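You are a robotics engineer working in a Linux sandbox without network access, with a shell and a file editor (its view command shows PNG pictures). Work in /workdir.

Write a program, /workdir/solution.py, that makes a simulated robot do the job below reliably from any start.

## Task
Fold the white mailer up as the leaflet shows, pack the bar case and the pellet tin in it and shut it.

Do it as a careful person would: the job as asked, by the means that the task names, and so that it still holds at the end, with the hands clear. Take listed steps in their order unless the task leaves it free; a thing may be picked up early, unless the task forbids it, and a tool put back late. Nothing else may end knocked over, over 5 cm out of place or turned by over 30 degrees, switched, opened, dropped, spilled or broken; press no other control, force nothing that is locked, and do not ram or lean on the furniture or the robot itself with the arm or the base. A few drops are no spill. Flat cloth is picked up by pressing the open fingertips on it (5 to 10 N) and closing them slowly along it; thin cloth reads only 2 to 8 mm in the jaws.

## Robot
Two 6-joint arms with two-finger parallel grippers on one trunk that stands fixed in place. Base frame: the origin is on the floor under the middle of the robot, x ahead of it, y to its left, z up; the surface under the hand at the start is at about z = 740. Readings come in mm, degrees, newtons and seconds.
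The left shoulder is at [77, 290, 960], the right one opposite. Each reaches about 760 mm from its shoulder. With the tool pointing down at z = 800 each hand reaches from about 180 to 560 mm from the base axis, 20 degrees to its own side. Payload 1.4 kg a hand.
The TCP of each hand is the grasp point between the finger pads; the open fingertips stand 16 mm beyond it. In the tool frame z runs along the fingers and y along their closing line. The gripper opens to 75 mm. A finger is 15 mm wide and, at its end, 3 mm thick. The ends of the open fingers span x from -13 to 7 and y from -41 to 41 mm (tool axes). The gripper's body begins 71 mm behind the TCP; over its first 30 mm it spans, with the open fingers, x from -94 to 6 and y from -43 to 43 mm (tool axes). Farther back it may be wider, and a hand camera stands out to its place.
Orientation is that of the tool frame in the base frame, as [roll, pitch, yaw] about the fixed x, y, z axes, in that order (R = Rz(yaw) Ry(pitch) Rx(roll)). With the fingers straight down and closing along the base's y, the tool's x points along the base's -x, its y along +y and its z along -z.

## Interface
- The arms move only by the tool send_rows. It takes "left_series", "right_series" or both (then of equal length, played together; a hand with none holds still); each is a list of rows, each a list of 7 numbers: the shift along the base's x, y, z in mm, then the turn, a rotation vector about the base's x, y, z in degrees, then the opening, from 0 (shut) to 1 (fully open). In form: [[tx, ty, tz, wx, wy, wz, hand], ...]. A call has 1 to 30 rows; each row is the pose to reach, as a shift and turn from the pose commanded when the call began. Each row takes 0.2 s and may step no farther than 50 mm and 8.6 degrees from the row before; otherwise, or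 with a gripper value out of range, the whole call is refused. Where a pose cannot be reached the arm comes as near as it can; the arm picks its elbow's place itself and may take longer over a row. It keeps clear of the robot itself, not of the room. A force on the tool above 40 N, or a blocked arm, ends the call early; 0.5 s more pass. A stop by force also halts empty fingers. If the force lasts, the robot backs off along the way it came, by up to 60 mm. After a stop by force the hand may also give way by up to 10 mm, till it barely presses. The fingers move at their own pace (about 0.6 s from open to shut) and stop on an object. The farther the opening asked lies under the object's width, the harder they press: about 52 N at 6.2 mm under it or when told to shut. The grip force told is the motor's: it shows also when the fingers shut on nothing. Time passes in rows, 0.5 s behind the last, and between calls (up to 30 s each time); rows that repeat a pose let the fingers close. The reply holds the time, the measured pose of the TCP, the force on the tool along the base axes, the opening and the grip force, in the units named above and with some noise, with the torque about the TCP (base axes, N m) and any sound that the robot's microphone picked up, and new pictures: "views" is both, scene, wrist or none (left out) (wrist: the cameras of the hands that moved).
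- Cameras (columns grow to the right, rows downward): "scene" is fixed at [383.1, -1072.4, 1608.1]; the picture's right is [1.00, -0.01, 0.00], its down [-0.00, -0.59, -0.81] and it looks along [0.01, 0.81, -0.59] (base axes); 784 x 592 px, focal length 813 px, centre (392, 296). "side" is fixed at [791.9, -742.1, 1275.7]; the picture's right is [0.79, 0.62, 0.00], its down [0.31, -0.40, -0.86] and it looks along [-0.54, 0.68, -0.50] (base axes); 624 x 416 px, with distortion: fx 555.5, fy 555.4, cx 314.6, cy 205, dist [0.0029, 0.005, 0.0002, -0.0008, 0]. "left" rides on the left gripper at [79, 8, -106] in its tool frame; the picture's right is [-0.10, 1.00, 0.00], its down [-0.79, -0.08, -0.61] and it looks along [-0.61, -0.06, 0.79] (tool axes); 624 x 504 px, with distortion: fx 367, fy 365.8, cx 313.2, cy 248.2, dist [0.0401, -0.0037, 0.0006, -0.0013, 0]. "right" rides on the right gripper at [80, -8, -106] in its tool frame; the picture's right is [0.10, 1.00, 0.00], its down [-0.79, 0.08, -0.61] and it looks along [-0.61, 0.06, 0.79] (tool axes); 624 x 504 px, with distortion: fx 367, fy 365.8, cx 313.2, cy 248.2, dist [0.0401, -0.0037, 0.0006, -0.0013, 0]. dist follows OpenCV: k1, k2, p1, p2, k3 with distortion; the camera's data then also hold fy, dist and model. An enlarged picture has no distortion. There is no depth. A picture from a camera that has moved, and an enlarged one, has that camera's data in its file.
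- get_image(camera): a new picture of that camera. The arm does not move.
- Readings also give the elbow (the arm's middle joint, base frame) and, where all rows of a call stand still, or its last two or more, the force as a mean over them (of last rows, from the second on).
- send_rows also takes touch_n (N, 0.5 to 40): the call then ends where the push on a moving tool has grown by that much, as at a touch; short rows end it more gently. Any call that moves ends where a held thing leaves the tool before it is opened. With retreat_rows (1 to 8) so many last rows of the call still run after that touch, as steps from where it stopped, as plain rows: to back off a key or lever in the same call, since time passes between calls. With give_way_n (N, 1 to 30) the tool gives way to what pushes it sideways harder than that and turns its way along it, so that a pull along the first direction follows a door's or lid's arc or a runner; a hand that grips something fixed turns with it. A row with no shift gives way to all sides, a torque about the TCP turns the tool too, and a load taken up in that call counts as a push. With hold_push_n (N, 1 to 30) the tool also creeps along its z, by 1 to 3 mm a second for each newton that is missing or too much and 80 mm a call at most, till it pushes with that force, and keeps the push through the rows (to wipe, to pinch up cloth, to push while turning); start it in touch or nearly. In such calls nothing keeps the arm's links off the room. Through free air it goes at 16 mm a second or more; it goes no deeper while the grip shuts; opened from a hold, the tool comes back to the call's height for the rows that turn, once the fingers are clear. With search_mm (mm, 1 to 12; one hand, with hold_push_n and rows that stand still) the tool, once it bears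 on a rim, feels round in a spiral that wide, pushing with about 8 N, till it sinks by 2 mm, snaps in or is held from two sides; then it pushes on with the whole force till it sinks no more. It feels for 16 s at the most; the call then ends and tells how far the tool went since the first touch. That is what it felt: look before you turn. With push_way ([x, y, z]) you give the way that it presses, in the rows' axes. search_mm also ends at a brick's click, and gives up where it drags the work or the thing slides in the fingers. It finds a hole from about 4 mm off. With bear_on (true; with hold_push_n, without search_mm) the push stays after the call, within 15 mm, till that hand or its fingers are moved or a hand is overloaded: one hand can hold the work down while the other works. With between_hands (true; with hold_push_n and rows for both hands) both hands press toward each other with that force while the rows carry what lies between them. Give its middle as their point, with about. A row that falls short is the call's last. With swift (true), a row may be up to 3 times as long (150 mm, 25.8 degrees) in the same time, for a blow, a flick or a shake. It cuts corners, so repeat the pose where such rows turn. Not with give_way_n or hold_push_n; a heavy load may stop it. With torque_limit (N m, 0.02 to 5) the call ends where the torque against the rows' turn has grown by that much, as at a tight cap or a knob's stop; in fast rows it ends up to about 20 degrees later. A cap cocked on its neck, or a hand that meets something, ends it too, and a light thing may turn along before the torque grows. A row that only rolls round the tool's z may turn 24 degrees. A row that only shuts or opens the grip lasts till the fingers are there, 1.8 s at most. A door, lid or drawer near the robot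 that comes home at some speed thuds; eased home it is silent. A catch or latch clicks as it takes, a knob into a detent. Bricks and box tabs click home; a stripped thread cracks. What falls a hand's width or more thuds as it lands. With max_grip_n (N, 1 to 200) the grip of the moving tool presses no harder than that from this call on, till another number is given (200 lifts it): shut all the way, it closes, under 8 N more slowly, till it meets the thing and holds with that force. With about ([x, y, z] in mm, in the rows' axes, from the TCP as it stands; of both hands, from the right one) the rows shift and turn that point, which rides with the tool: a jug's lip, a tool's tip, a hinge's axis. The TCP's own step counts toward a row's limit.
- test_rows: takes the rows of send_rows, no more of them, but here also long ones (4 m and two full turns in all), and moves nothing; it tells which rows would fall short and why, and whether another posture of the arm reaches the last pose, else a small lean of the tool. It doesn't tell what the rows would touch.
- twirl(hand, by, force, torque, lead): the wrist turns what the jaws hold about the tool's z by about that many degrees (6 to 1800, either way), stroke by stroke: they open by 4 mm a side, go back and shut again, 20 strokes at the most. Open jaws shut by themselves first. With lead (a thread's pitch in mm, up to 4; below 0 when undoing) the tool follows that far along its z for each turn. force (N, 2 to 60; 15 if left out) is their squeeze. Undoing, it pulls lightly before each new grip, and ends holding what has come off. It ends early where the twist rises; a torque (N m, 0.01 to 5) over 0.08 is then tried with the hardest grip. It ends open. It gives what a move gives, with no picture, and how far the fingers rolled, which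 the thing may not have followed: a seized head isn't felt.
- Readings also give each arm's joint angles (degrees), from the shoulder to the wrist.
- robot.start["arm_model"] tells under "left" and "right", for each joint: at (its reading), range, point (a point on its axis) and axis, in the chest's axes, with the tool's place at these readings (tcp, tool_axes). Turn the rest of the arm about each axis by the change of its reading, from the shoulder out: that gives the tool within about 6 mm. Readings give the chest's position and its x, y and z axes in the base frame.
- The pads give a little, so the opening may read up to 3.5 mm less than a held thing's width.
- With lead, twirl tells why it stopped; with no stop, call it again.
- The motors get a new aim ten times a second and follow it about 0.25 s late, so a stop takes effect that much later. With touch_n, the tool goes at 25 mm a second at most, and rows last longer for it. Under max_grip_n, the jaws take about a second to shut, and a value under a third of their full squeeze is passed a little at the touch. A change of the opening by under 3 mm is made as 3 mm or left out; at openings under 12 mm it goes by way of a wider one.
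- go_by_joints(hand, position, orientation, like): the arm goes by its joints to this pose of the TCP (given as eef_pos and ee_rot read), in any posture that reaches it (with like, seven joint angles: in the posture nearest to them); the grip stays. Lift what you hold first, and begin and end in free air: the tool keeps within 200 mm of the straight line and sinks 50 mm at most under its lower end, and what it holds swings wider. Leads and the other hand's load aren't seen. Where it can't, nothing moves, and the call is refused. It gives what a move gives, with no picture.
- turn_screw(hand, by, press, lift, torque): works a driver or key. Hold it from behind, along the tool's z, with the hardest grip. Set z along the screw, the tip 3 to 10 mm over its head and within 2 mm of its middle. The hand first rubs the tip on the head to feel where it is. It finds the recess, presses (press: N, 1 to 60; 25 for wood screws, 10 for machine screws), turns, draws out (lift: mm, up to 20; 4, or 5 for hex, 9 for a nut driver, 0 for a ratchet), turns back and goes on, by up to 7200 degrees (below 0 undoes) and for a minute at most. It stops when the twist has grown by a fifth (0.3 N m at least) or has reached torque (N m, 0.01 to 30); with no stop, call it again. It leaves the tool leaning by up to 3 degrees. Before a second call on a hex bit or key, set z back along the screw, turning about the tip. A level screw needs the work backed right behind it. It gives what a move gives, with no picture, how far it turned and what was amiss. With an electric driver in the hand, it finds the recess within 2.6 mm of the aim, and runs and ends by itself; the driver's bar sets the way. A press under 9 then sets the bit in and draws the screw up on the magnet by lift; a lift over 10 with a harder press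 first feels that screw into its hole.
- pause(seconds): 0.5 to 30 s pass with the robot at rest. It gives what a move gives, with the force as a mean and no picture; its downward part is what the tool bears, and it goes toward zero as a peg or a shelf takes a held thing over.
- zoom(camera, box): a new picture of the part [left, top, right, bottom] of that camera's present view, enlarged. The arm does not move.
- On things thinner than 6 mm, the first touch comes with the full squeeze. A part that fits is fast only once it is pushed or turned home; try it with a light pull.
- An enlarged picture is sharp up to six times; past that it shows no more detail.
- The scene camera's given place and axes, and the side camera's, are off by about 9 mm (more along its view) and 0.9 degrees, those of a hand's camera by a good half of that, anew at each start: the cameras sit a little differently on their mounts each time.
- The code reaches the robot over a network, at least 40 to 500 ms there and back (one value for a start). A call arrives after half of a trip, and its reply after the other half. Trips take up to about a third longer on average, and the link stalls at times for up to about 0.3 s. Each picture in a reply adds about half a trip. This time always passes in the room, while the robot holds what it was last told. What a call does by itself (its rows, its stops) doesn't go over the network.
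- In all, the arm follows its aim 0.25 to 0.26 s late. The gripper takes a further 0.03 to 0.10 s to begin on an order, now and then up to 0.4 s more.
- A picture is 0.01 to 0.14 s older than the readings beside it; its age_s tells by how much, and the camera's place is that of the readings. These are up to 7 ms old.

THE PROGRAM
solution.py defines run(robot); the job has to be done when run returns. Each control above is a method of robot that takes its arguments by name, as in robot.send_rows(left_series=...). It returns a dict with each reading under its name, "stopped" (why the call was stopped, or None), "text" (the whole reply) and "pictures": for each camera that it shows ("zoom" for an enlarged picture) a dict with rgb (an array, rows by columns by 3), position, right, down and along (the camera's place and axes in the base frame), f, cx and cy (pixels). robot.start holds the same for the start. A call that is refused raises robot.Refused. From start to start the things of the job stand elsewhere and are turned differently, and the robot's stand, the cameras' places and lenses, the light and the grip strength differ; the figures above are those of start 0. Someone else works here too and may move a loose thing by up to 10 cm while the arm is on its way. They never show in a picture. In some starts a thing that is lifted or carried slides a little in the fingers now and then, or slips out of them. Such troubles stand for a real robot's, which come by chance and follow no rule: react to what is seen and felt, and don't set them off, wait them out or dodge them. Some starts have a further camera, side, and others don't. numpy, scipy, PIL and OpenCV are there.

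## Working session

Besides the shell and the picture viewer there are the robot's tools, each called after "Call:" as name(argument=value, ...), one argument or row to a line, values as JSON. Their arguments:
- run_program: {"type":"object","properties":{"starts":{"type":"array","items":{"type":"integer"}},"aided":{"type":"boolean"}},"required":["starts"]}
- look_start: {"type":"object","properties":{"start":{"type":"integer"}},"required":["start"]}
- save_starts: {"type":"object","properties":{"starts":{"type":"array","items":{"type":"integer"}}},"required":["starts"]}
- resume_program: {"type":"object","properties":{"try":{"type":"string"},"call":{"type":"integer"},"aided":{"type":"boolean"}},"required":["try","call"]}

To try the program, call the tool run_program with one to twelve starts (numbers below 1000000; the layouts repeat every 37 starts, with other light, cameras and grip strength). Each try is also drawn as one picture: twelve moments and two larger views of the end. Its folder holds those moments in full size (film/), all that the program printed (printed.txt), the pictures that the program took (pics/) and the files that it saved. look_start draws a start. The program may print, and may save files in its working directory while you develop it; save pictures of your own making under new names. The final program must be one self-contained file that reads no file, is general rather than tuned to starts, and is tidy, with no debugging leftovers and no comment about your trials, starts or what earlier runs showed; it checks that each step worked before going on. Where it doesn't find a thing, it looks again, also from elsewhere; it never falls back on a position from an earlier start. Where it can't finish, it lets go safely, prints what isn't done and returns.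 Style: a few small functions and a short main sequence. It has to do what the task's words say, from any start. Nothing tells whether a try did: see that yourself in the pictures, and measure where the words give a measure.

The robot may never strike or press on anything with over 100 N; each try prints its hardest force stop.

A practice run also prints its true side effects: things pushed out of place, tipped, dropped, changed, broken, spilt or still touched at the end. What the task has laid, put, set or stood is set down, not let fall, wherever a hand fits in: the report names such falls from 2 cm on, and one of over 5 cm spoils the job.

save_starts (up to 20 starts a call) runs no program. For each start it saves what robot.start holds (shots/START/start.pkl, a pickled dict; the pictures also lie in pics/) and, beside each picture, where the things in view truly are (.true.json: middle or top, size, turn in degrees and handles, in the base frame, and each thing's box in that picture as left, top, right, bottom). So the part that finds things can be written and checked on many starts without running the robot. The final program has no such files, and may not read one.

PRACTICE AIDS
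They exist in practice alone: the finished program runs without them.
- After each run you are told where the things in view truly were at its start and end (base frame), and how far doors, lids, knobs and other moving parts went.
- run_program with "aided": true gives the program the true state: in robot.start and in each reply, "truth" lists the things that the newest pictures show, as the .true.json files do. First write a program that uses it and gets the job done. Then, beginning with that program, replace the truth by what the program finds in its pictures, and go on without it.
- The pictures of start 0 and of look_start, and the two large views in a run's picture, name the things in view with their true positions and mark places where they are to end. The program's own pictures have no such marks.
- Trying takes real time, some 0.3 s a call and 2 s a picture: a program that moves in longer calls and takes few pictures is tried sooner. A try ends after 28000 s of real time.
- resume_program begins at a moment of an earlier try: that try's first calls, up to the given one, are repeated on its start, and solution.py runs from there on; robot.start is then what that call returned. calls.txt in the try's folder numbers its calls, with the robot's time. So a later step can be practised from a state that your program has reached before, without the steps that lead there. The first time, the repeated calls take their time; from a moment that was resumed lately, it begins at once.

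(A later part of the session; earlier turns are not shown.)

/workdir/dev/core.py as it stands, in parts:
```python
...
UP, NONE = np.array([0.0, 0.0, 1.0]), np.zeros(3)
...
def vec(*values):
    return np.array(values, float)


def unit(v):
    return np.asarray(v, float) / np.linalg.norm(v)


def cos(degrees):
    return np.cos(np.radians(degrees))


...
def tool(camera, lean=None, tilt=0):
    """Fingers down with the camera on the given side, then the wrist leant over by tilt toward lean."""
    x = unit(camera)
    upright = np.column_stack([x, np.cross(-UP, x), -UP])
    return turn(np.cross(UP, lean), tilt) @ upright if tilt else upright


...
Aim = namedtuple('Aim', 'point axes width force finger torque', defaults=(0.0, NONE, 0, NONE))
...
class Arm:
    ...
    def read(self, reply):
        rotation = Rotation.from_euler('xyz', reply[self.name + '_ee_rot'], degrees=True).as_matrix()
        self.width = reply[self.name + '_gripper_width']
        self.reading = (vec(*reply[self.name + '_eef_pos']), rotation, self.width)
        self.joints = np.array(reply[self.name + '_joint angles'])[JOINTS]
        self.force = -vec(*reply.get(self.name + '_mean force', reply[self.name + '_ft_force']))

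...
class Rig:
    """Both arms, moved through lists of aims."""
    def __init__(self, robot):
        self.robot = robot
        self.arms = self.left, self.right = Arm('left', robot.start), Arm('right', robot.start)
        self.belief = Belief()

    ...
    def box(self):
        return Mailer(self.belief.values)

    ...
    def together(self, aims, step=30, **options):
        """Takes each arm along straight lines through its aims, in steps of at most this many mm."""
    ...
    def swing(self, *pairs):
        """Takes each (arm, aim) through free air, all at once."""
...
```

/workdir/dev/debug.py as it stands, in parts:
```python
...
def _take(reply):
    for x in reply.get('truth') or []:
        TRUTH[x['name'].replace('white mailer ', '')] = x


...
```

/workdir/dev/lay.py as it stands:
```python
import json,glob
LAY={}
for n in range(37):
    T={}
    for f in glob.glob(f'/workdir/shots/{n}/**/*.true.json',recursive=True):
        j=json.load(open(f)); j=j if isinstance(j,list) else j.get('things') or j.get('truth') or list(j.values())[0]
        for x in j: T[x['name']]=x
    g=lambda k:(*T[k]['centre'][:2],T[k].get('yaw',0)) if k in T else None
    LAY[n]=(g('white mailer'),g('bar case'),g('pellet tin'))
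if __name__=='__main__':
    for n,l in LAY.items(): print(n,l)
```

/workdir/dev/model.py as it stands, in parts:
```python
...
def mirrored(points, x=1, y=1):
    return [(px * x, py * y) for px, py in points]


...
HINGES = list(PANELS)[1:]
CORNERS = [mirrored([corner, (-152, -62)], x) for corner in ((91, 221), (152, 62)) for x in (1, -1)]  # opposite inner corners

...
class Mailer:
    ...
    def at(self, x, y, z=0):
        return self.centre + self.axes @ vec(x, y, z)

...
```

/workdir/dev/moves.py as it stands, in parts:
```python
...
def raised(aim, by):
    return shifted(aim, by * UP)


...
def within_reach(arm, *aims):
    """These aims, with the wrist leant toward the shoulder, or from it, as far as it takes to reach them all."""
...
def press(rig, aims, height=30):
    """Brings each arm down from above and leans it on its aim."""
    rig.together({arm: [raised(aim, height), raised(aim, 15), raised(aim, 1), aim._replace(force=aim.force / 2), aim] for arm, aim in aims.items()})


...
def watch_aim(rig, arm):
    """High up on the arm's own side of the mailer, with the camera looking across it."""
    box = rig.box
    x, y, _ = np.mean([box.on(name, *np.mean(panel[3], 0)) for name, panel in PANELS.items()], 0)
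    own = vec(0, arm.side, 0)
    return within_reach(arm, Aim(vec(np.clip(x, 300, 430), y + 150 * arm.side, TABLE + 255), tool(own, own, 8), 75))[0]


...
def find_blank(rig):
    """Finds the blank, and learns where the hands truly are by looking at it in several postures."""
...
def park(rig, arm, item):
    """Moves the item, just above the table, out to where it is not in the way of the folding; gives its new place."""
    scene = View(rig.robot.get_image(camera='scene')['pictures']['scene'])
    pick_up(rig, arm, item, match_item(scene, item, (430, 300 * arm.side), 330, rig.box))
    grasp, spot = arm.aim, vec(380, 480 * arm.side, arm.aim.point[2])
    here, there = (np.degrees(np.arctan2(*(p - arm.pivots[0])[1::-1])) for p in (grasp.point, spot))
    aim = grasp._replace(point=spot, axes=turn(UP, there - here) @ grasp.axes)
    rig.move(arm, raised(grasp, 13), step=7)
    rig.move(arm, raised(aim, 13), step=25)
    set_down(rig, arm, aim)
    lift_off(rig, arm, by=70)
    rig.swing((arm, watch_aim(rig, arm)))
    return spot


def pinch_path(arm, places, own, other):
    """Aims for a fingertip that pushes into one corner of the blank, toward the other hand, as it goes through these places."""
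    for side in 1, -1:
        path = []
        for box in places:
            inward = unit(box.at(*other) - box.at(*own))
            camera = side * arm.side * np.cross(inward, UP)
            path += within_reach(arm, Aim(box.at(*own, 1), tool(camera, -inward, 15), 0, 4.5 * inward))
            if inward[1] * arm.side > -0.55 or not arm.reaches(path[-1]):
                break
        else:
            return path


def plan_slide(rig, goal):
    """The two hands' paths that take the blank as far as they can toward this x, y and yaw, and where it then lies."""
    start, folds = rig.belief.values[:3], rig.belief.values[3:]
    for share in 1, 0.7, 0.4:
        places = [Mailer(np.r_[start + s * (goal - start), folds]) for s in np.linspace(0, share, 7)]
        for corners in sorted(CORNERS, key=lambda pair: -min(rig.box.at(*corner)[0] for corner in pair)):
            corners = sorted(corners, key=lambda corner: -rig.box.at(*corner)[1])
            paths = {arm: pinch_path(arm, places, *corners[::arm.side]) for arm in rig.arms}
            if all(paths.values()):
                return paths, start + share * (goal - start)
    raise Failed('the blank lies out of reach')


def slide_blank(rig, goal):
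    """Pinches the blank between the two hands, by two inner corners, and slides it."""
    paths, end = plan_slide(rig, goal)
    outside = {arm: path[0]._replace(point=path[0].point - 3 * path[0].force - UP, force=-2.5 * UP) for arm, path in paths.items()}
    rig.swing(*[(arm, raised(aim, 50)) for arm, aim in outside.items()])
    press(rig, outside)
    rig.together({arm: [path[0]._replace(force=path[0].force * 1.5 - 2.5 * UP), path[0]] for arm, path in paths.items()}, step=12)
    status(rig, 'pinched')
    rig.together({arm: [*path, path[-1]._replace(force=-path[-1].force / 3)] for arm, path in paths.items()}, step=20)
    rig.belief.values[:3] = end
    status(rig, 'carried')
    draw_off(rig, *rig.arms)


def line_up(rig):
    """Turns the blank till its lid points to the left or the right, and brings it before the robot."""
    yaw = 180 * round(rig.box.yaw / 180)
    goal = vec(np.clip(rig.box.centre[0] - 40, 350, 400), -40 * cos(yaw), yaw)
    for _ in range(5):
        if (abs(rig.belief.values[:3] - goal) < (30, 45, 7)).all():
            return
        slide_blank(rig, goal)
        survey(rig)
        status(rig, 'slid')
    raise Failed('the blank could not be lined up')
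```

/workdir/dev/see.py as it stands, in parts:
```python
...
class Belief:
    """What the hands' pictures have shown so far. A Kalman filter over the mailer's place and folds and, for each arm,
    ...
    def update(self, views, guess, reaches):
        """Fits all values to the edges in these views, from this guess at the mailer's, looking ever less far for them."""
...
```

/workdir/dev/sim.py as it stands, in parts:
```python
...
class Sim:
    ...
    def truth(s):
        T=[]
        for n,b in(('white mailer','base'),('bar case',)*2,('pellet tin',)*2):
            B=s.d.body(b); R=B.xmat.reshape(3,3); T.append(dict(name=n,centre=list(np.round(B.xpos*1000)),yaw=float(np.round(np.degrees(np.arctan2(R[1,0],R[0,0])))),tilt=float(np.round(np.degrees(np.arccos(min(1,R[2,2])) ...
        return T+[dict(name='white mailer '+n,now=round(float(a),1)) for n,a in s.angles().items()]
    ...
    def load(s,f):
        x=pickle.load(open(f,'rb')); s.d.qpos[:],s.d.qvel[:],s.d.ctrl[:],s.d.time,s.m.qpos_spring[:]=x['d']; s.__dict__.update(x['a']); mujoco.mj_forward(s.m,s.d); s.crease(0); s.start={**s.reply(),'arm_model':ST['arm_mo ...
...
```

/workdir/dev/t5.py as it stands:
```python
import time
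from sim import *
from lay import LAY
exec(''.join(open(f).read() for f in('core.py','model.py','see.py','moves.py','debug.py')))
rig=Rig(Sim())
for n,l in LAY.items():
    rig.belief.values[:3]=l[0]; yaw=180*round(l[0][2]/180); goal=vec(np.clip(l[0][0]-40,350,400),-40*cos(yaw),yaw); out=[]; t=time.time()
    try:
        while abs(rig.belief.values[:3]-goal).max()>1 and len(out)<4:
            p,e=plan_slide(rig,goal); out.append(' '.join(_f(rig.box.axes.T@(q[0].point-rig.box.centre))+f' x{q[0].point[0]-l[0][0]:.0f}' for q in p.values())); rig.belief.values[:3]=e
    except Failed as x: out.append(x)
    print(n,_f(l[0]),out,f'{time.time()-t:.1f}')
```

```bash
cd /workdir/dev; export OMP_NUM_THREADS=1; python3 - <<'EOF'
s=open('moves.py').read()
s=s.replace("key=lambda pair: -min(rig.box.at(*corner)[0] for corner in pair)):","key=lambda pair: -min(box.at(*corner)[0] for corner in pair for box in places)):")
s=s.replace("np.clip(rig.box.centre[0] - 40, 350, 400)","np.clip(rig.box.centre[0] - 15, 340, 410)")
open('moves.py','w').write(s)
s=open('model.py').read()
s=s.replace("CORNERS = [mirrored([corner, (-152, -62)], x) for corner in ((91, 221), (152, 62)) for x in (1, -1)]  # opposite inner corners","""CORNERS = [mirrored(pair, x) for x in (1, -1) for pair in (  # inner corners of the blank that face each other
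    [(91, 221), (-152, -62)], [(152, 62), (-152, -62)], [(91, 221), (0, -109)])]""")
open('model.py','w').write(s)
EOF
sed -i 's/l\[0\]\[0\]-40,350,400/l[0][0]-15,340,410/' t5.py; python3 t5.py | awk 'NR%2==0 || /\x27, /' | cut -c1-150 | tail -12
cat > t2.py <<'EOF'
import sys,time
from sim import *
from lay import LAY
exec(''.join(open(f).read() for f in('core.py','model.py','see.py','moves.py','debug.py')))
for n in map(int,sys.argv[1:]):
  b=LAY[n][0]; print('--',n); s=Sim(box=b,case=(380,480,100),tin=(380,-480),edge=max(150,b[0]-175),err=1,seed=n); rig=Rig(s)
  try: find_blank(rig); line_up(rig)
  except Failed as x: print(x)
EOF
(python3 t2.py 25 29 5 20 33 > /tmp/a0 2>&1 &  python3 t2.py 8 32 30 28 19 > /tmp/a1 2>&1; wait); cut -c1-200 /tmp/a0 /tmp/a1
```

```text
13 324,10,-97 ['-152,-62,1 x-43 91,221,1 x208'] 0.2
15 428,60,-149 ['-0,-109,1 x-56 -91,221,1 x192'] 0.6
17 378,28,-102 ['-152,-62,1 x-29 91,221,1 x197'] 0.3
19 430,81,-96 ['-152,-62,1 x-46 152,62,1 x46', '0,-109,1 x-60 -91,221,1 x162'] 6.2
21 433,8,160 ['0,-109,1 x37 -91,221,1 x10'] 0.0
23 411,-41,-59 ['-91,221,1 x143 152,-62,1 x25'] 0.7
25 407,-8,-83 ['-91,221,1 x208 152,-62,1 x-43'] 0.4
27 425,-40,-76 ['-91,221,1 x192 152,-62,1 x-23'] 1.1
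29 295,-10,-87 ['-91,221,1 x216 152,-62,1 x-54'] 0.1
31 340,-176,-5 ['91,221,1 x110 -0,-109,1 x-9'] 0.0
33 386,22,144 ['0,-109,1 x64 -91,221,1 x-56'] 0.0
35 405,5,168 ['0,-109,1 x23 -91,221,1 x43'] 0.0
-- 25
calibrated: box 405,-7,277 | true 407,-8,-83
pinched: box 405,-7,277 | true 386,-25,-85 | L -71,199,1 F -2,-8,-1 w0 | R 138,-29,15 F -0,1,-0 w0
carried: box 390,-40,360 | true 367,-32,-78 | L -92,221,2 F -1,2,-2 w0 | R 153,-63,4 F 5,0,-1 w0
met 193/731: box 390,-40,360 | true 367,-32,-78
slid: box 365,-32,282 | true 367,-32,-78
pinched: box 365,-32,282 | true 342,-56,-79 | L -67,192,1 F -4,-6,0 w0 | R 140,-32,13 F -0,1,-0 w0
carried: box 390,-40,360 | true 342,-56,-79 | L -97,223,0 F -0,2,-2 w0 | R 156,-65,4 F -0,-1,-0 w0
met 106/658: box 390,-40,360 | true 342,-56,-79
slid: box 340,-56,281 | true 342,-56,-79
pinched: box 340,-56,281 | true 315,-82,-80 | L -67,190,1 F -5,-7,0 w0 | R 142,-32,12 F -0,1,-1 w0
carried: box 390,-40,360 | true 315,-82,-80 | L -97,224,0 F -0,1,-2 w0 | R 155,-61,4 F 4,0,-1 w0
met 122/623: box 390,-40,360 | true 315,-82,-80
slid: box 313,-81,280 | true 315,-82,-80
pinched: box 313,-81,280 | true 287,-108,-80 | L -68,189,2 F -3,-3,1 w0 | R 144,-33,11 F -0,1,-1 w0 ('right platform', (21, 78.8, 'right camera', 'platform'))
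carried: box 390,-40,360 | true 287,-108,-80 | L -97,224,0 F -0,1,-2 w0 | R 156,-62,4 F 5,0,-1 w0
met 78/600: box 390,-40,360 | true 287,-108,-80
slid: box 285,-107,280 | true 287,-108,-80
pinched: box 285,-107,280 | true 242,-149,-81 | L -69,191,3 F -2,-2,1 w0 | R 144,-33,9 F -0,2,-1 w0 ('right platform', (5, 98.6, 'right camera', 'platform'))
carried: box 390,-40,360 | true 242,-149,-81 | L -97,224,0 F -0,1,-2 w0 | R 153,-61,1 F 5,0,-0 w0 ('right platform', (30, 102.0, 'right camera', 'platform'))
met 91/608: box 390,-40,360 | true 242,-149,-81
slid: box 239,-148,279 | true 242,-149,-81
the blank could not be lined up
-- 29
calibrated: box 295,-10,273 | true 295,-10,-87
pinched: box 295,-10,273 | true 262,-30,-88 | L -67,191,1 F -3,-6,0 w0 | R 134,-22,15 F -2,0,-2 w0 ('right platform', (-8, 19.8, 'right camera', 'platform'))
carried: box 340,-40,360 | true 262,-30,-88 | L -92,221,2 F -1,1,-2 w0 | R 153,-66,1 F 4,0,-0 w0 ('right platform', (27, 23.6, 'right camera', 'platform')) ('left platform', (8, 27.8, 'left camera', '
met 165/717: box 340,-40,360 | true 262,-30,-88 ('left platform', (7, 28.8, 'left camera', 'platform'))
slid: box 262,-30,272 | true 262,-30,-88
the blank lies out of reach
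-- 5
calibrated: box 390,-151,188 | true 391,-150,-172
pinched: box 390,-151,188 | true 367,-117,-171 | L -13,-78,16 F -1,1,1 w0 | R -81,187,1 F 5,-1,1 w0
carried: box 375,40,180 | true 367,-117,-171 | L 4,-114,2 F 1,-1,-1 w0 | R -92,223,2 F 4,1,-0 w0
met 126/681: box 375,40,180 | true 367,-117,-171
slid: box 367,-117,189 | true 367,-117,-171
pinched: box 367,-117,189 | true 342,-85,-171 | L -16,-78,16 F -0,1,0 w0 | R -81,187,3 F 2,0,1 w0
carried: box 375,40,180 | true 342,-85,-171 | L 4,-114,2 F 1,-1,-1 w0 | R -92,225,1 F 4,1,0 w0
slid: box 342,-85,189 | true 342,-85,-171
pinched: box 342,-85,189 | true 321,-59,-171 | L -18,-77,16 F -0,1,0 w0 | R -78,189,3 F -0,1,1 w0
carried: box 375,40,180 | true 321,-59,-171 | L 1,-113,0 F 0,-1,-1 w0 | R -91,223,2 F 1,1,0 w0
slid: box 322,-59,189 | true 321,-59,-171
pinched: box 322,-59,189 | true 298,-29,-171 | L -19,-78,16 F -0,1,-0 w0 | R -78,190,3 F 0,1,1 w0
carried: box 375,40,180 | true 298,-29,-171 | L 1,-113,0 F 0,-1,-1 w0 | R -91,219,2 F -3,1,-1 w0
slid: box 299,-29,189 | true 298,-29,-171
pinched: box 299,-29,189 | true 276,-1,-171 | L -20,-78,16 F -0,1,-0 w0 | R -79,192,3 F 0,1,1 w0 ('left platform', (23, 86.4, 'left camera', 'platform'))
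carried: box 375,40,180 | true 276,-1,-171 | L 1,-113,0 F 0,-1,-1 w0 | R -91,226,0 F -6,-1,-1 w0
slid: box 277,-0,189 | true 276,-1,-171
the blank could not be lined up
-- 20
calibrated: box 465,48,158 | true 466,47,158
pinched: box 465,48,158 | true 464,48,159 | L -1,-108,-1 F -8,4,0 w0 | R -90,219,-1 F -2,-7,0 w0
carried: box 410,40,180 | true 407,39,-179 | L 1,-110,1 F 3,-2,-0 w0 | R -92,225,-0 F -8,-0,-0 w0
slid: box 406,40,181 | true 407,39,-179
-- 33
calibrated: box 385,22,144 | true 386,22,144
pinched: box 385,22,144 | true 384,21,145 | L -1,-106,0 F 3,7,1 w0 | R -92,221,1 F -0,-8,-1 w0
carried: box 370,40,180 | true 366,71,171 | L -1,-112,2 F 1,-2,-0 w0 | R -92,226,0 F -5,-1,-0 w0
slid: box 366,70,171 | true 366,71,171
pinched: box 366,70,171 | true 365,70,172 | L -1,-107,-0 F -4,5,-0 w0 | R -90,220,-1 F -1,-6,0 w0
carried: box 370,40,180 | true 369,41,-179 | L 2,-113,-1 F 2,-1,1 w0 | R -93,228,-0 F -6,-0,-0 w0
slid: box 368,40,181 | true 369,41,-179
-- 8
met 44/264: box 448,-148,240 | true 457,-141,-122
met 57/367: box 450,-152,240 | true 457,-141,-122 | L -64,-83,130 F -0,-2,-1 w75 | R 146,48,128 F 1,-2,-1 w75
calibrated: box 455,-144,238 | true 457,-141,-122
pinched: box 455,-144,238 | true 456,-146,-121 | L -146,-59,-0 F 2,7,1 w0
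carried: box 410,40,180 | true 389,-39,-131 | L -157,-69,2 F -6,1,-1 w0 | R 92,220,3 F 1,2,-2 w0
met 171/770: box 410,40,180 | true 389,-39,-131
slid: box 388,-41,229 | true 389,-39,-131
pinched: box 388,-41,229 | true 388,-40,-130 | L -149,-61,-0 F 2,7,0 w0 | R 89,218,1 F 0,-8,0 w0
carried: box 410,40,180 | true 376,11,-140 | L -158,-66,4 F -4,1,-1 w0 | R 97,223,0 F 0,2,-2 w0
met 171/764: box 410,40,180 | true 376,11,-140
slid: box 376,9,220 | true 376,11,-140
pinched: box 376,9,220 | true 376,11,-140 | L -150,-60,-0 F 1,7,0 w0 | R 89,218,-1 F -4,-3,0 w0
carried: box 410,40,180 | true 383,39,-150 | L -156,-65,4 F -2,-0,-1 w0 | R 97,223,0 F 0,2,-2 w0
met 128/768: box 410,40,180 | true 383,39,-150
slid: box 383,37,210 | true 383,39,-150
pinched: box 383,37,210 | true 360,54,-148 | L -21,-75,17 F 0,1,-1 w0 | R -84,194,1 F 7,-3,-1 w0
carried: box 410,40,180 | true 341,45,-166 | L -1,-111,2 F 1,-1,-1 w0 | R -92,231,-0 F -8,-1,0 w0
slid: box 340,44,194 | true 341,45,-166
pinched: box 340,44,194 | true 313,74,-165 | L -19,-82,13 F -1,1,-0 w0 | R -81,188,4 F 2,1,1 w0
carried: box 410,40,180 | true 313,74,-165 | L -1,-111,2 F 1,-1,-1 w0 | R -93,229,0 F 7,1,-0 w0
slid: box 313,73,195 | true 313,74,-165
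the blank could not be lined up
-- 32
calibrated: box 376,-54,52 | true 377,-52,52
pinched: box 376,-54,52 | true 349,-27,52 | L 95,183,15 F -1,-1,-2 w0 | R 8,-76,3 F -1,-0,1 w0 ('left platform', (-3, 19.8, 'left camera', 'platform'))
carried: box 361,-40,0 | true 349,-27,52 | L 92,226,0 F 5,-0,-0 w0 | R 0,-108,2 F -1,-2,-1 w0 ('left platform', (27, 22.8, 'left camera', 'platform'))
met 101/653: box 361,-40,-0 | true 349,-27,52
slid: box 349,-28,52 | true 349,-27,52
pinched: box 349,-28,52 | true 320,0,53 | L 94,180,8 F -1,-1,-2 w0 | R 7,-77,4 F -1,-1,1 w0 ('left platform', (-2, 36.8, 'left camera', 'platform'))
carried: box 361,-40,0 | true 320,0,53 | L 92,225,0 F 5,-0,-0 w0 | R -1,-115,1 F -1,-1,-1 w0 ('left platform', (25, 41.0, 'left camera', 'platform'))
met 123/636: box 361,-40,-0 | true 320,0,53
slid: box 320,-2,53 | true 320,0,53
pinched: box 320,-2,53 | true 314,-12,52 | L 126,54,4 F 0,2,1 w0 | R -125,-61,10 F 1,-1,-0 w0 ('right platform', (25, 53.8, 'right camera', 'platform'))
carried: box 349,-28,16 | true 314,-12,52 | L 159,64,-2 F 6,-5,1 w0 | R -158,-65,3 F -1,1,-2 w0 ('right platform', (7, 60.4, 'right camera', 'platform'))
met 100/613: box 349,-28,16 | true 314,-12,52 ('right platform', (7, 61.0, 'right camera', 'platform'))
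slid: box 314,-13,52 | true 314,-12,52
pinched: box 314,-13,52 | true 307,-26,52 | L 126,54,4 F 0,2,1 w0 | R -125,-62,10 F 1,-1,-0 w0 ('right platform', (17, 72.6, 'right camera', 'platform'))
carried: box 347,-32,16 | true 307,-26,52 | L 159,64,-2 F 6,-5,1 w0 | R -161,-66,3 F -1,1,-2 w0 ('right platform', (4, 77.8, 'right camera', 'platform'))
met 80/643: box 347,-32,16 | true 307,-26,52 ('right platform', (4, 78.2, 'right camera', 'platform'))
slid: box 306,-28,51 | true 307,-26,52
pinched: box 306,-28,51 | true 307,-29,52 | L 145,61,-1 F -5,-2,1 w0 | R -149,-65,1 F 8,1,-2 w0 ('right platform', (6, 88.4, 'right camera', 'platform'))
carried: box 328,-33,31 | true 311,-61,40 | L 151,64,1 F 3,-2,-1 w0 | R -150,-62,3 F -2,-0,-3 w0 ('right platform', (14, 91.4, 'right camera', 'platform'))
slid: box 310,-63,39 | true 311,-61,40 ('right platform', (18, 94.4, 'right camera', 'platform'))
the blank could not be lined up
-- 30
calibrated: box 456,59,241 | true 458,61,-119
pinched: box 456,59,241 | true 459,59,-119 | L -149,-59,0 F 2,6,0 w0 | R 90,217,2 F 2,-10,-0 w0
carried: box 410,40,180 | true 437,84,-131 | L -157,-66,4 F 0,-1,-0 w0 | R 97,223,0 F 0,2,-2 w0
met 190/700: box 410,40,180 | true 437,84,-131
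slid: box 436,82,229 | true 437,84,-131
pinched: box 436,82,229 | true 438,84,-131 | L -150,-59,-0 F 0,7,0 w0 | R 89,218,-0 F -12,3,1 w0
carried: box 410,40,180 | true 419,72,-157 | L -158,-67,4 F 0,-0,-0 w0 | R 97,223,0 F 0,2,-2 w0
slid: box 418,70,203 | true 419,72,-157
pinched: box 418,70,203 | true 389,97,-155 | L -17,-80,14 F -1,0,0 w0 | R -81,186,1 F 9,-1,-1 w0
carried: box 410,40,180 | true 378,82,-169 | L -1,-107,2 F 1,-2,-1 w0 | R -91,231,-1 F -7,-1,-0 w0
slid: box 376,81,190 | true 378,82,-169
pinched: box 376,81,190 | true 351,115,-169 | L -14,-84,10 F -2,0,0 w0 | R -79,187,4 F 0,1,1 w0
carried: box 410,40,180 | true 351,115,-169 | L -0,-108,2 F 1,-1,-1 w0 | R -93,231,0 F 7,1,0 w0
slid: box 350,114,191 | true 351,115,-169
pinched: box 350,114,191 | true 323,150,-168 | L -14,-87,9 F -2,0,0 w0 | R -80,188,5 F 1,1,1 w0
carried: box 410,40,180 | true 323,150,-168 | L -1,-108,2 F 1,-1,-1 w0 | R -93,229,0 F 7,1,0 w0
slid: box 322,149,192 | true 323,150,-168
the blank could not be lined up
-- 28
calibrated: box 324,134,301 | true 326,132,-59
pinched: box 324,134,301 | true 306,98,-59 | L -71,193,3 F -1,0,1 w0 | R 136,-33,14 F 0,1,0 w0
carried: box 340,-40,360 | true 306,98,-59 | L -91,220,3 F -1,1,-3 w0 | R 159,-70,0 F 3,0,1 w0 ('left platform', (11, 26.0, 'left camera', 'platform'))
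met 132/722: box 340,-40,360 | true 306,98,-59 ('left platform', (9, 27.0, 'left camera', 'platform'))
slid: box 305,100,301 | true 306,98,-59
pinched: box 305,100,301 | true 287,68,-60 | L -72,194,3 F -1,0,1 w0 | R 137,-32,14 F 0,1,0 w0
carried: box 340,-40,360 | true 287,68,-60 | L -91,221,3 F -1,1,-3 w0 | R 155,-68,-1 F 6,2,0 w0 ('left platform', (11, 44.0, 'left camera', 'platform'))
met 160/749: box 340,-40,360 | true 287,68,-60 ('left platform', (11, 44.4, 'left camera', 'platform'))
slid: box 287,69,300 | true 287,68,-60
pinched: box 287,69,300 | true 268,38,-60 | L -73,195,3 F -1,0,1 w0 | R 139,-32,13 F 0,1,-0 w0
carried: box 340,-40,360 | true 268,38,-60 | L -92,221,2 F -1,1,-3 w0 | R 154,-68,-1 F 6,2,0 w0 ('left platform', (11, 62.2, 'left camera', 'platform'))
met 153/768: box 340,-40,360 | true 268,38,-60 ('left platform', (9, 62.8, 'left camera', 'platform'))
slid: box 268,39,300 | true 268,38,-60
pinched: box 268,39,300 | true 252,12,-61 | L -74,196,4 F -1,-0,1 w0 | R 141,-32,12 F -0,1,-0 w0
carried: box 340,-40,360 | true 252,12,-61 | L -100,225,0 F 0,1,-2 w0 | R 155,-68,-1 F 7,2,0 w0 ('left platform', (7, 79.6, 'left camera', 'platform'))
met 173/744: box 340,-40,360 | true 252,12,-61 ('left platform', (7, 80.0, 'left camera', 'platform'))
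slid: box 252,13,299 | true 252,12,-61
pinched: box 252,13,299 | true 236,-13,-62 | L -74,197,5 F -1,-0,1 w0 | R 143,-33,12 F -0,1,-1 w0 ('right platform', (15, 90.2, 'right camera', 'platform'))
carried: box 340,-40,360 | true 236,-13,-62 | L -100,225,0 F 0,1,-2 w0 | R 155,-68,-1 F 7,2,0 w0 ('left platform', (7, 96.8, 'left camera', 'platform'))
met 153/731: box 340,-40,360 | true 236,-13,-62 ('left platform', (7, 97.2, 'left camera', 'platform'))
slid: box 236,-12,298 | true 236,-13,-62
the blank could not be lined up
-- 19
calibrated: box 429,81,264 | true 430,81,-96
pinched: box 429,81,264 | true 430,81,-96 | L -149,-61,0 F 5,5,0 w0 | R 147,61,-1 F -7,4,0 w0
carried: box 416,52,205 | true 415,52,-155 | L -159,-64,1 F -6,4,-0 w0 | R 161,64,-0 F 1,-0,-1 w0
slid: box 414,52,205 | true 415,52,-155
pinched: box 414,52,205 | true 385,75,-153 | L -19,-79,15 F -0,1,-0 w0 | R -83,188,1 F 9,-2,-1 w0
carried: box 410,40,180 | true 371,67,-165 | L -1,-109,2 F 1,-1,-1 w0 | R -90,230,0 F 0,1,-1 w0
slid: box 371,66,195 | true 371,67,-165
pinched: box 371,66,195 | true 342,98,-165 | L -17,-83,12 F -1,0,-0 w0 | R -78,186,2 F 2,1,1 w0
carried: box 410,40,180 | true 342,98,-165 | L -0,-107,2 F 1,-2,-1 w0 | R -94,230,1 F 8,1,0 w0
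slid: box 341,97,195 | true 342,98,-165
pinched: box 341,97,195 | true 311,131,-164 | L -17,-85,11 F -1,0,-0 w0 | R -79,188,4 F -0,1,1 w0
carried: box 410,40,180 | true 311,131,-164 | L -1,-107,2 F 1,-2,-1 w0 | R -93,230,0 F 7,1,0 w0
slid: box 311,130,196 | true 311,131,-164
pinched: box 311,130,196 | true 290,102,-165 | L -128,-40,3 F -0,-1,1 w0 | R 60,204,14 F -1,-1,-1 w0 ('right platform', (26, 85.0, 'right camera', 'platform'))
carried: box 410,40,180 | true 290,102,-165 | L -159,-68,1 F -8,2,-0 w0 | R 96,224,1 F 0,2,-2 w0
slid: box 290,101,195 | true 290,102,-165
the blank could not be lined up
```

```bash
cd /workdir/dev; export OMP_NUM_THREADS=1; python3 - <<'EOF'
s=open('moves.py').read()
s=s.replace("""        for box in places:
            inward = unit(box.at(*other) - box.at(*own))
            camera = side * arm.side * np.cross(inward, UP)
            path += within_reach(arm, Aim(box.at(*own, 1), tool(camera, -inward, 15), 0, 4.5 * inward))
""","""        for before, box in zip(places[:1] + places, places):
            inward, way = unit(box.at(*other) - box.at(*own)), box.at(*own) - before.at(*own)
            axes = tool(side * arm.side * np.cross(inward, UP), -inward, P['lean'])
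            path += within_reach(arm, Aim(box.at(*own) + P['deep'] * inward, axes, 0, P['drag'] * way / (np.linalg.norm(way) + 2) + P['squeeze'] * inward - P['press'] * UP))
""")
a=s.index("    outside = {arm:"); b=s.index("    rig.belief.values[:3] = end")
s=s[:a]+'''    across = unit(paths[rig.left][0].point - paths[rig.right][0].point)
    outside = {arm: path[0]._replace(point=path[0].point + (13 + P['deep']) * arm.side * across, force=-P['press'] * UP) for arm, path in paths.items()}
    rig.swing(*[(arm, raised(aim, 50)) for arm, aim in outside.items()])
    press(rig, outside)
    rig.together({arm: path[:1] for arm, path in paths.items()}, step=12)
    status(rig, 'pinched')
    rig.together({arm: [*path[1:], path[-1]._replace(force=-P['press'] * UP / 2)] for arm, path in paths.items()}, step=20)
'''+s[b:]
s=s.replace("def pinch_path","P = dict(lean=0, deep=5, drag=2, squeeze=2, press=3.5)\n\n\ndef pinch_path")
open('moves.py','w').write(s)
EOF
cat > t6.py <<'EOF'
import sys,time
from sim import *
from lay import LAY
exec(''.join(open(f).read() for f in('core.py','model.py','see.py','moves.py','debug.py')))
status=lambda *a:None
for arg in sys.argv[1:]:
  P.update(eval(f'dict({arg})')); out=[]; rs=np.random.RandomState(0); bad=0
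  for n in (25,29,5,20,33,8,32,30,28,19,3,31,13,15,36,1):
    b=LAY[n][0]; s=Sim(box=b,case=(380,480,100),tin=(380,-480),edge=max(150,b[0]-175),err=0.1,seed=n); s.watch=False; rig=Rig(s); rig.belief.values[:3]=b+rs.randn(3)*(1.5,1.5,.3)
    rig.swing(*[(a,watch_aim(rig,a)) for a in rig.arms])
    yaw=180*round(b[2]/180); goal=vec(np.clip(b[0]-15,340,410),-40*cos(yaw),yaw)
    try: slide_blank(rig,goal)
    except Failed as x: out.append('F'); continue
    m=s.truth()[0]; e=rig.belief.values[:3]-(*m['centre'][:2],m['yaw']); e[2]=(e[2]+180)%360-180; out.append(f'{np.hypot(*e[:2]):.0f}/{e[2]:.0f}'); bad+=np.hypot(*e[:2])>30 or abs(e[2])>7
  print(arg,'bad',bad,*out,flush=True)
EOF
(python3 t6.py lean=0 lean=15 lean=0,press=5,drag=3 press=2.5,drag=1.5,deep=8,squeeze=1 > /tmp/a0 2>&1 &  python3 t6.py drag=0 drag=2,deep=10,squeeze=0 deep=10,squeeze=2 lean=15,deep=12,squeeze=0,press=3 > /tmp/a1 2>&1; wait); cut -c1-200 /tmp/a0 /tmp/a1
```

```text
lean=0 bad 3 4/2 10/1 2/0 5/3 14/8 2/0 40/-21 2/-3 6/1 2/-2 2/0 2/0 10/-2 8/-1 5/-11 4/0
lean=15 bad 7 34/18 15/-2 7/2 6/0 19/10 91/-27 47/-25 2/-2 20/-3 4/-2 8/1 169/-7 68/-26 16/0 16/-8 9/-5
lean=0,press=5,drag=3 bad 6 35/28 4/2 4/0 5/1 18/11 3/-1 56/-30 3/-2 6/1 23/-54 1/0 5/-1 51/-23 13/-2 3/-12 6/0
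press=2.5,drag=1.5,deep=8,squeeze=1 bad 2 3/2 9/0 6/0 5/0 14/7 4/0 26/-14 2/-2 7/1 2/-2 5/1 5/0 1/-1 13/-3 6/-10 5/1
drag=0 bad 8 45/24 48/17 5/-1 8/5 14/10 3/-1 48/-25 23/-30 9/1 18/-48 4/-2 5/0 52/-21 9/-1 7/-13 5/-1
drag=2,deep=10,squeeze=0 bad 3 5/1 12/-1 11/-1 9/-3 22/10 7/0 61/-32 5/-3 13/-1 3/-2 12/1 11/0 10/0 15/0 5/-11 9/-1
deep=10,squeeze=2 bad 5 42/21 16/-2 10/-1 10/-2 11/5 6/0 25/-8 27/-29 13/-1 24/-30 11/0 9/0 9/0 8/0 9/-10 9/0
lean=15,deep=12,squeeze=0,press=3 bad 7 40/22 43/51 F 25/-7 21/4 4/-1 59/-31 4/-4 51/-12 34/-13 19/-2 213/-8 54/-24 0/1 18/0 27/3
```

```bash
cd /workdir/dev; export OMP_NUM_THREADS=1; python3 - <<'EOF'
s=open('moves.py').read()
s=s.replace("P = dict(lean=0, deep=5, drag=2, squeeze=2, press=3.5)\n\n\n","")
s=s.replace("""            axes = tool(side * arm.side * np.cross(inward, UP), -inward, P['lean'])
            path += within_reach(arm, Aim(box.at(*own) + P['deep'] * inward, axes, 0, P['drag'] * way / (np.linalg.norm(way) + 2) + P['squeeze'] * inward - P['press'] * UP))
""","""            force = 1.5 * way / (np.linalg.norm(way) + 2) + inward - 2.5 * UP
            path += within_reach(arm, Aim(box.at(*own) + 8 * inward, tool(side * arm.side * np.cross(inward, UP)), 0, force))
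""")
s=s.replace("(13 + P['deep']) * arm.side * across, force=-P['press'] * UP)","21 * arm.side * across, force=-2.5 * UP)")
s=s.replace("force=-P['press'] * UP / 2)","force=-UP)")
s=s.replace("""    rig.swing((arm, watch_aim(rig, arm)))
    return spot
""","""    rig.swing((arm, watch_aim(rig, arm)))
    rig.parked[item.name] = spot
""").replace("is not in the way of the folding; gives its new place.","is not in the way of the folding.")
open('moves.py','w').write(s)
s=open('core.py').read()
s=s.replace("self.belief = Belief()","self.belief, self.parked = Belief(), {}")
open('core.py','w').write(s)
EOF
cat > devrun.py <<'EOF'


# ---------------------------------------------------------------- development only: checkpoints
import base64, pickle, traceback, zlib


def dump(rig):
    arms = [{k: tuple(v) if k == 'aim' else v for k, v in a.__dict__.items()} for a in rig.arms]
    return pickle.dumps(dict(belief=rig.belief.__dict__, parked=rig.parked, arms=arms))


def restore(robot, state):
    state, rig = pickle.loads(state), Rig.__new__(Rig)
    rig.robot, rig.belief, rig.parked = robot, Belief(), state['parked']
    rig.belief.__dict__.update(state['belief'])
    rig.arms = rig.left, rig.right = Arm.__new__(Arm), Arm.__new__(Arm)
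    for a, d in zip(rig.arms, state['arms']):
        a.__dict__.update(d)
        a.aim = Aim(*a.aim)
    return rig


class LogRobot:
    def __init__(s, r, n):
        s._r, s.start, s.Refused, s.n, s.states = r, r.start, r.Refused, n, {}
        s.log = [('start', {}, s._strip(r.start), n)]

    def _strip(s, r):
        r = dict(r)
        if 'pictures' in r:
            r['pictures'] = {c: {k: v for k, v in p.items() if k != 'rgb'} for c, p in r['pictures'].items()}
        return r

    def __getattr__(s, n):
        f = getattr(s._r, n)

        def call(**k):
            r = f(**k)
            s.n += 1
            s.log.append((n, k, s._strip(r), s.n))
            _take(r)
            return r
        return call


def run(robot):
    robot = LogRobot(robot, CALL)
    rig = restore(robot, zlib.decompress(base64.b64decode(STATE))) if STATE else Rig(robot)
    try:
        for step in STEPS:
            eval(step)
            robot.states[robot.n] = dump(rig)
            print(f'== {robot.n} {step}')
    except Failed as e:
        print('FAILED', e)
    except Exception:
        print(traceback.format_exc()[-600:])
    finally:
        pickle.dump((robot.log, robot.states), open('log.pkl', 'wb'))
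EOF
cat > mk.py <<'EOF'
"""mk.py [try call] 'step; step' -> solution.py (development build)"""
import sys,pickle,base64,zlib,os,py_compile
os.chdir('/workdir/dev'); a=sys.argv[1:]
src=''.join(open(f).read() for f in('core.py','model.py','see.py','moves.py','steps.py','debug.py','devrun.py')); state,call='',0
if len(a)==3:
    call=int(a[1]); state=base64.b64encode(zlib.compress(pickle.load(open(f'../runs/{a[0]}/log.pkl','rb'))[1][call])).decode()
steps=[x.strip() for x in a[-1].split(';')]; steps=[x if '(' in x else x+'(rig)' for x in steps]
open('../solution.py','w').write(src+f'\nSTATE, CALL, STEPS = {state!r}, {call}, {steps!r}\n'); py_compile.compile('../solution.py',doraise=True)
EOF
mv steps.py old/steps_v2.py; echo > steps.py; python3 mk.py 'find_blank; park(rig, rig.left, CASE); park(rig, rig.right, TIN); line_up'
```

```text
(no output)
```

Call:
run_program(
  starts=[25,8,32],
  aided=true,
)

```text
start 25: the program ran to its end; ended at 101 s after 54 calls; force stops 0; side effects: none; picture: runs/019_start25/film.png
truly, at the start (base frame, mm): white mailer middle [407.0, -8.0, 741.0], turned -83.0 degrees; bar case middle [676.0, 225.0, 748.0], turned 100.0 degrees; white mailer inside top [411.0, -7.0, 743.0], turned -83.0 degrees; pellet tin middle [322.0, -237.0, 748.0], turned -14.0 degrees; white mailer right front ear middle [339.0, -135.0, 741.0], turned to -0.0 degrees (shut 90.0, open 0.0); white mailer front wall middle [324.0, -18.0, 741.0], turned to 0.0 degrees (shut 90.0, open 0.0); white mailer right outer wall middle [423.0, -136.0, 741.0], turned to -0.0 degrees (shut 90.0, open 0.0); white mailer right wall top middle [427.0, -169.0, 741.0], turned to 0.0 degrees (shut 90.0, open 0.0); white mailer right inner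 wall middle [431.0, -202.0, 741.0], turned to 0.0 degrees (shut 90.0, open 0.0); white mailer right back ear middle [504.0, -116.0, 741.0], turned to 0.0 degrees (shut 90.0, open 0.0); white mailer back wall middle [492.0, 2.0, 741.0], turned to -0.0 degrees (shut 90.0, open 0.0); white mailer left front ear middle [311.0, 100.0, 741.0], turned to -0.0 degrees (shut 90.0, open 0.0); white mailer left outer wall middle [392.0, 120.0, 741.0], turned to -0.0 degrees (shut 90.0, open 0.0); white mailer right lid wing middle [587.0, -96.0, 741.0], turned to 0.0 degrees (shut 90.0, open 0.0); white mailer left wall top middle [388.0, 154.0, 741.0], turned to 0.0 degrees (shut 90.0, open 0.0); white mailer left back ear middle [476.0, 120.0, 741.0], turned to 0.0 degrees (shut 90.0, open 0.0)
truly, at the end (base frame, mm): white mailer middle [392.0, -40.0, 742.0], turned -1.0 degrees; bar case middle [387.0, 473.0, 748.0], turned 137.0 degrees; white mailer inside top [393.0, -36.0, 743.0], turned -1.0 degrees; pellet tin middle [388.0, -483.0, 748.0], turned -57.0 degrees; white mailer front wall middle [391.0, -124.0, 742.0], turned to 0.0 degrees (shut 90.0, open 0.0); white mailer lid middle [396.0, 128.0, 742.0], turned to 0.0 degrees (shut 90.0, open 0.0); white mailer tuck flap middle [398.0, 207.0, 742.0], turned to 0.0 degrees (shut 90.0, open 0.0); white mailer left lid wing middle [287.0, 131.0, 742.0], turned to 0.0 degrees (shut 90.0, open 0.0); white mailer back wall middle [394.0, 45.0, 742.0], turned to -0.0 degrees (shut 90.0, open 0.0); white mailer right lid wing middle [506.0, 126.0, 742.0], turned to 0.0 degrees (shut 90.0, open 0.0); white mailer left front ear middle [272.0, -120.0, 742.0], turned to 0.0 degrees (shut 90.0, open 0.0); white mailer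 right front ear middle [509.0, -125.0, 742.0], turned to 0.1 degrees (shut 90.0, open 0.0); white mailer left back ear middle [276.0, 46.0, 742.0], turned to 0.0 degrees (shut 90.0, open 0.0); white mailer right back ear middle [513.0, 41.0, 742.0], turned to 0.0 degrees (shut 90.0, open 0.0); white mailer left outer wall middle [263.0, -37.0, 741.0], turned to -0.0 degrees (shut 90.0, open 0.0); white mailer right outer wall middle [521.0, -42.0, 742.0], turned to 0.0 degrees (shut 90.0, open 0.0)
truly, parts that move: white mailer right front ear turns from 90 (shut) to 0 (open) degrees: -0 at the start, -0 to 0.1 on the way, 0.1 at the end; white mailer front wall turns from 90 (shut) to 0 (open) degrees: 0 at the start, 0 to 0 on the way, 0 at the end; white mailer right outer wall turns from 90 (shut) to 0 (open) degrees: -0 at the start, -0 to -0 on the way, 0 at the end; white mailer right wall top turns from 90 (shut) to 0 (open) degrees: 0 at the start, 0 to 0 on the way, 0 at the end; white mailer right inner wall turns from 90 (shut) to 0 (open) degrees: 0 at the start, 0 to 0 on the way, 0 at the end; white mailer right back ear turns from 90 (shut) to 0 (open) degrees: 0 at the start, 0 to 0 on the way, 0 at the end; white mailer back wall turns from 90 (shut) to 0 (open) degrees: -0 at the start, -0 to -0 on the way, -0 at the end; white mailer left front ear turns from 90 (shut) to 0 (open) degrees: -0 at the start, -0 to -0 on the way, 0 at the end
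calibrated: box 401,-6,277 | true 407,-8,-83
== 15 find_blank(rig)
bar case [531. 243. -79.] [531.85034926 239.84478744 -78.9       ]: box 401,-6,277 | true 407,-8,-83 | L -229,160,84 F 0,0,-0 w75
== 33 park(rig, rig.left, CASE)
pellet tin [ 314. -237.    0.] [ 314. -236.    0.]: box 401,-6,277 | true 407,-8,-83 | R 220,-115,85 F -0,0,1 w75
== 46 park(rig, rig.right, TIN)
pinched: box 401,-6,277 | true 407,-8,-83 | L -94,228,5 F 1,-5,-2 w0 | R 157,-70,-0 F -2,3,-3 w0
carried: box 386,-40,360 | true 393,-40,-2 | L -86,217,1 F -1,-1,1 w0 | R 152,-60,4 F -2,-1,-2 w0
slid: box 386,-38,359 | true 392,-40,-1
== 54 line_up(rig)

start 8: the program ran to its end; ended at 90 s after 52 calls; force stops 0; side effects: none; picture: runs/019_start8/film.png
truly, at the start (base frame, mm): white mailer middle [457.0, -141.0, 741.0], turned -122.0 degrees; bar case middle [524.0, 249.0, 748.0], turned 125.0 degrees; white mailer inside top [461.0, -143.0, 743.0], turned -122.0 degrees; pellet tin middle [541.0, -434.0, 748.0], turned 19.0 degrees; white mailer right inner wall middle [354.0, -307.0, 741.0], turned to 0.0 degrees (shut 90.0, open 0.0); white mailer right wall top middle [372.0, -279.0, 741.0], turned to 0.0 degrees (shut 90.0, open 0.0); white mailer right outer wall middle [389.0, -250.0, 741.0], turned to -0.0 degrees (shut 90.0, open 0.0); white mailer right back ear middle [466.0, -285.0, 741.0], turned to 0.0 degrees (shut 90.0, open 0.0); white mailer right lid wing middle [542.0, -322.0, 741.0], turned to 0.0 degrees (shut 90.0, open 0.0)
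truly, at the end (base frame, mm): white mailer middle [396.0, 38.0, 741.0], turned -178.0 degrees; bar case middle [367.0, 474.0, 748.0], turned 160.0 degrees; white mailer inside top [396.0, 34.0, 743.0], turned -178.0 degrees; pellet tin middle [372.0, -471.0, 748.0], turned 1.0 degrees; white mailer lid middle [401.0, -129.0, 742.0], turned to 0.0 degrees (shut 90.0, open 0.0); white mailer front wall middle [394.0, 123.0, 742.0], turned to 0.0 degrees (shut 90.0, open 0.0); white mailer tuck flap middle [403.0, -208.0, 742.0], turned to 0.0 degrees (shut 90.0, open 0.0); white mailer right lid wing middle [291.0, -132.0, 742.0], turned to 0.1 degrees (shut 90.0, open 0.0); white mailer back wall middle [398.0, -46.0, 741.0], turned to -0.0 degrees (shut 90.0, open 0.0); white mailer left lid wing middle [510.0, -126.0, 742.0], turned to 0.0 degrees (shut 90.0, open 0.0); white mailer left front ear middle [513.0, 125.0, 742.0], turned to 0.4 degrees (shut 90.0, open 0.0); white mailer right front ear middle [275.0, 118.0, 742.0], turned to -0.0 degrees (shut 90.0, open 0.0); white mailer right back ear middle [280.0, -48.0, 742.0], turned to 0.1 degrees (shut 90.0, open 0.0); white mailer left back ear middle [517.0, -42.0, 742.0], turned to 0.0 degrees (shut 90.0, open 0.0); white mailer left outer wall middle [525.0, 42.0, 742.0], turned to 0.0 degrees (shut 90.0, open 0.0); white mailer right outer wall middle [267.0, 35.0, 741.0], turned to -0.9 degrees (shut 90.0, open 0.0)
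truly, parts that move: white mailer right inner wall turns from 90 (shut) to 0 (open) degrees: 0 at the start, 0 to 0 on the way, 0 at the end; white mailer right wall top turns from 90 (shut) to 0 (open) degrees: 0 at the start, 0 to 0 on the way, 0 at the end; white mailer right outer wall turns from 90 (shut) to 0 (open) degrees: -0 at the start, -0.9 to -0 on the way, -0.9 at the end; white mailer right back ear turns from 90 (shut) to 0 (open) degrees: 0 at the start, 0 to 0.1 on the way, 0.1 at the end; white mailer right lid wing turns from 90 (shut) to 0 (open) degrees: 0 at the start, 0 to 0.1 on the way, 0.1 at the end; white mailer left front ear turns from 90 (shut) to 0 (open) degrees: -0 at the start, -0 to 0.4 on the way, 0.4 at the end; white mailer front wall turns from 90 (shut) to 0 (open) degrees: 0 at the start, 0 to 0 on the way, 0 at the end; white mailer left outer wall turns from 90 (shut) to 0 (open) degrees: -0 at the start, -0 to 0.2 on the way, 0 at the end
calibrated: box 469,-141,239 | true 457,-141,-122
== 15 find_blank(rig)
bar case [533. 256. -56.] [536. 251. -54.]: box 469,-141,239 | true 457,-141,-122 | L -374,-151,85 F -1,1,-0 w75
== 28 park(rig, rig.left, CASE)
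pellet tin [ 554. -433.    0.] [ 557. -437.    0.]: box 469,-142,239 | true 457,-141,-122
== 44 park(rig, rig.right, TIN)
pinched: box 469,-142,239 | true 457,-141,-122 | L -159,-73,-0 F 2,7,-4 w0
carried: box 410,40,180 | true 398,37,-178 | L -148,-60,1 F 0,-0,-0 w0 | R 88,219,-0 F 2,-0,1 w0
slid: box 407,38,182 | true 396,38,-178
== 52 line_up(rig)

start 32: the program ran to its end; ended at 80 s after 49 calls; force stops 0; side effects: none; picture: runs/019_start32/film.png
truly, at the start (base frame, mm): white mailer middle [377.0, -52.0, 741.0], turned 52.0 degrees; bar case middle [637.0, 322.0, 748.0], turned -12.0 degrees; white mailer inside top [374.0, -50.0, 743.0], turned 52.0 degrees; pellet tin middle [435.0, -285.0, 748.0], turned -128.0 degrees; white mailer left outer wall middle [297.0, -153.0, 741.0], turned to -0.0 degrees (shut 90.0, open 0.0); white mailer left wall top middle [275.0, -180.0, 741.0], turned to 0.0 degrees (shut 90.0, open 0.0); white mailer left back ear middle [238.0, -94.0, 741.0], turned to 0.0 degrees (shut 90.0, open 0.0); white mailer left front ear middle [368.0, -197.0, 741.0], turned to -0.0 degrees (shut 90.0, open 0.0); white mailer left inner wall middle [255.0, -206.0, 741.0], turned to 0.0 degrees (shut 90.0, open 0.0); white mailer back wall middle [311.0, 0.0, 741.0], turned to -0.0 degrees (shut 90.0, open 0.0); white mailer front wall middle [443.0, -105.0, 741.0], turned to 0.0 degrees (shut 90.0, open 0.0); white mailer left lid wing middle [177.0, -34.0, 741.0], turned to 0.0 degrees (shut 90.0, open 0.0); white mailer lid middle [246.0, 52.0, 741.0], turned to -0.0 degrees (shut 90.0, open 0.0); white mailer right outer wall middle [457.0, 49.0, 741.0], turned to -0.0 degrees (shut 90.0, open 0.0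); white mailer right back ear middle [386.0, 92.0, 741.0], turned to 0.0 degrees (shut 90.0, open 0.0); white mailer right front ear middle [516.0, -11.0, 741.0], turned to -0.0 degrees (shut 90.0, open 0.0)
truly, at the end (base frame, mm): white mailer middle [355.0, -53.0, 742.0], turned 2.0 degrees; bar case middle [412.0, 461.0, 748.0], turned 12.0 degrees; white mailer inside top [355.0, -49.0, 743.0], turned 2.0 degrees; pellet tin middle [374.0, -493.0, 748.0], turned -162.0 degrees; white mailer lid middle [349.0, 114.0, 742.0], turned to 0.0 degrees (shut 90.0, open 0.0); white mailer front wall middle [358.0, -137.0, 742.0], turned to -0.0 degrees (shut 90.0, open 0.0); white mailer tuck flap middle [346.0, 193.0, 742.0], turned to 0.0 degrees (shut 90.0, open 0.0); white mailer right lid wing middle [458.0, 118.0, 742.0], turned to 0.1 degrees (shut 90.0, open 0.0); white mailer back wall middle [352.0, 31.0, 742.0], turned to 0.0 degrees (shut 90.0, open 0.0); white mailer left front ear middle [239.0, -140.0, 742.0], turned to 0.0 degrees (shut 90.0, open 0.0); white mailer right front ear middle [476.0, -132.0, 742.0], turned to 0.0 degrees (shut 90.0, open 0.0); white mailer left lid wing middle [240.0, 111.0, 742.0], turned to 0.0 degrees (shut 90.0, open 0.0); white mailer right back ear middle [470.0, 34.0, 742.0], turned to 0.0 degrees (shut 90.0, open 0.0); white mailer left outer wall middle [226.0, -58.0, 742.0], turned to -0.0 degrees (shut 90.0, open 0.0); white mailer right outer wall middle [484.0, -49.0, 742.0], turned to 0.0 degrees (shut 90.0, open 0.0); white mailer left back ear middle [233.0, 26.0, 742.0], turned to 0.0 degrees (shut 90.0, open 0.0)
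truly, parts that move: white mailer left outer wall turns from 90 (shut) to 0 (open) degrees: -0 at the start, -0 to -0 on the way, -0 at the end; white mailer left wall top turns from 90 (shut) to 0 (open) degrees: 0 at the start, 0 to 0 on the way, -0 at the end; white mailer left back ear turns from 90 (shut) to 0 (open) degrees: 0 at the start, 0 to 0 on the way, 0 at the end; white mailer left front ear turns from 90 (shut) to 0 (open) degrees: -0 at the start, -0 to -0 on the way, 0 at the end; white mailer left inner wall turns from 90 (shut) to 0 (open) degrees: 0 at the start, 0 to 0 on the way, 0 at the end; white mailer back wall turns from 90 (shut) to 0 (open) degrees: -0 at the start, -0 to -0 on the way, 0 at the end; white mailer front wall turns from 90 (shut) to 0 (open) degrees: 0 at the start, 0 to 0 on the way, -0 at the end; white mailer left lid wing turns from 90 (shut) to 0 (open) degrees: 0 at the start, 0 to 0 on the way, 0 at the end
calibrated: box 369,-39,54 | true 377,-52,52
== 15 find_blank(rig)
bar case [612. 350. -10.] [614.  352.   -9.9]: box 369,-39,54 | true 377,-52,52
== 28 park(rig, rig.left, CASE)
pellet tin [ 432. -272.    0.] [ 434. -269.    0.]: box 369,-39,54 | true 377,-52,52 | R -152,-187,82 F -0,-0,0 w75
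== 41 park(rig, rig.right, TIN)
pinched: box 369,-39,54 | true 376,-52,52 | L 94,232,3 F -2,-3,-4 w0 | R 5,-106,4 F -3,2,-3 w0
carried: box 354,-40,0 | true 355,-53,2 | L 88,214,2 F 2,-1,-1 w0 | R 4,-106,2 F -1,-0,1 w0
slid: box 347,-41,4 | true 355,-53,2
== 49 line_up(rig)
```

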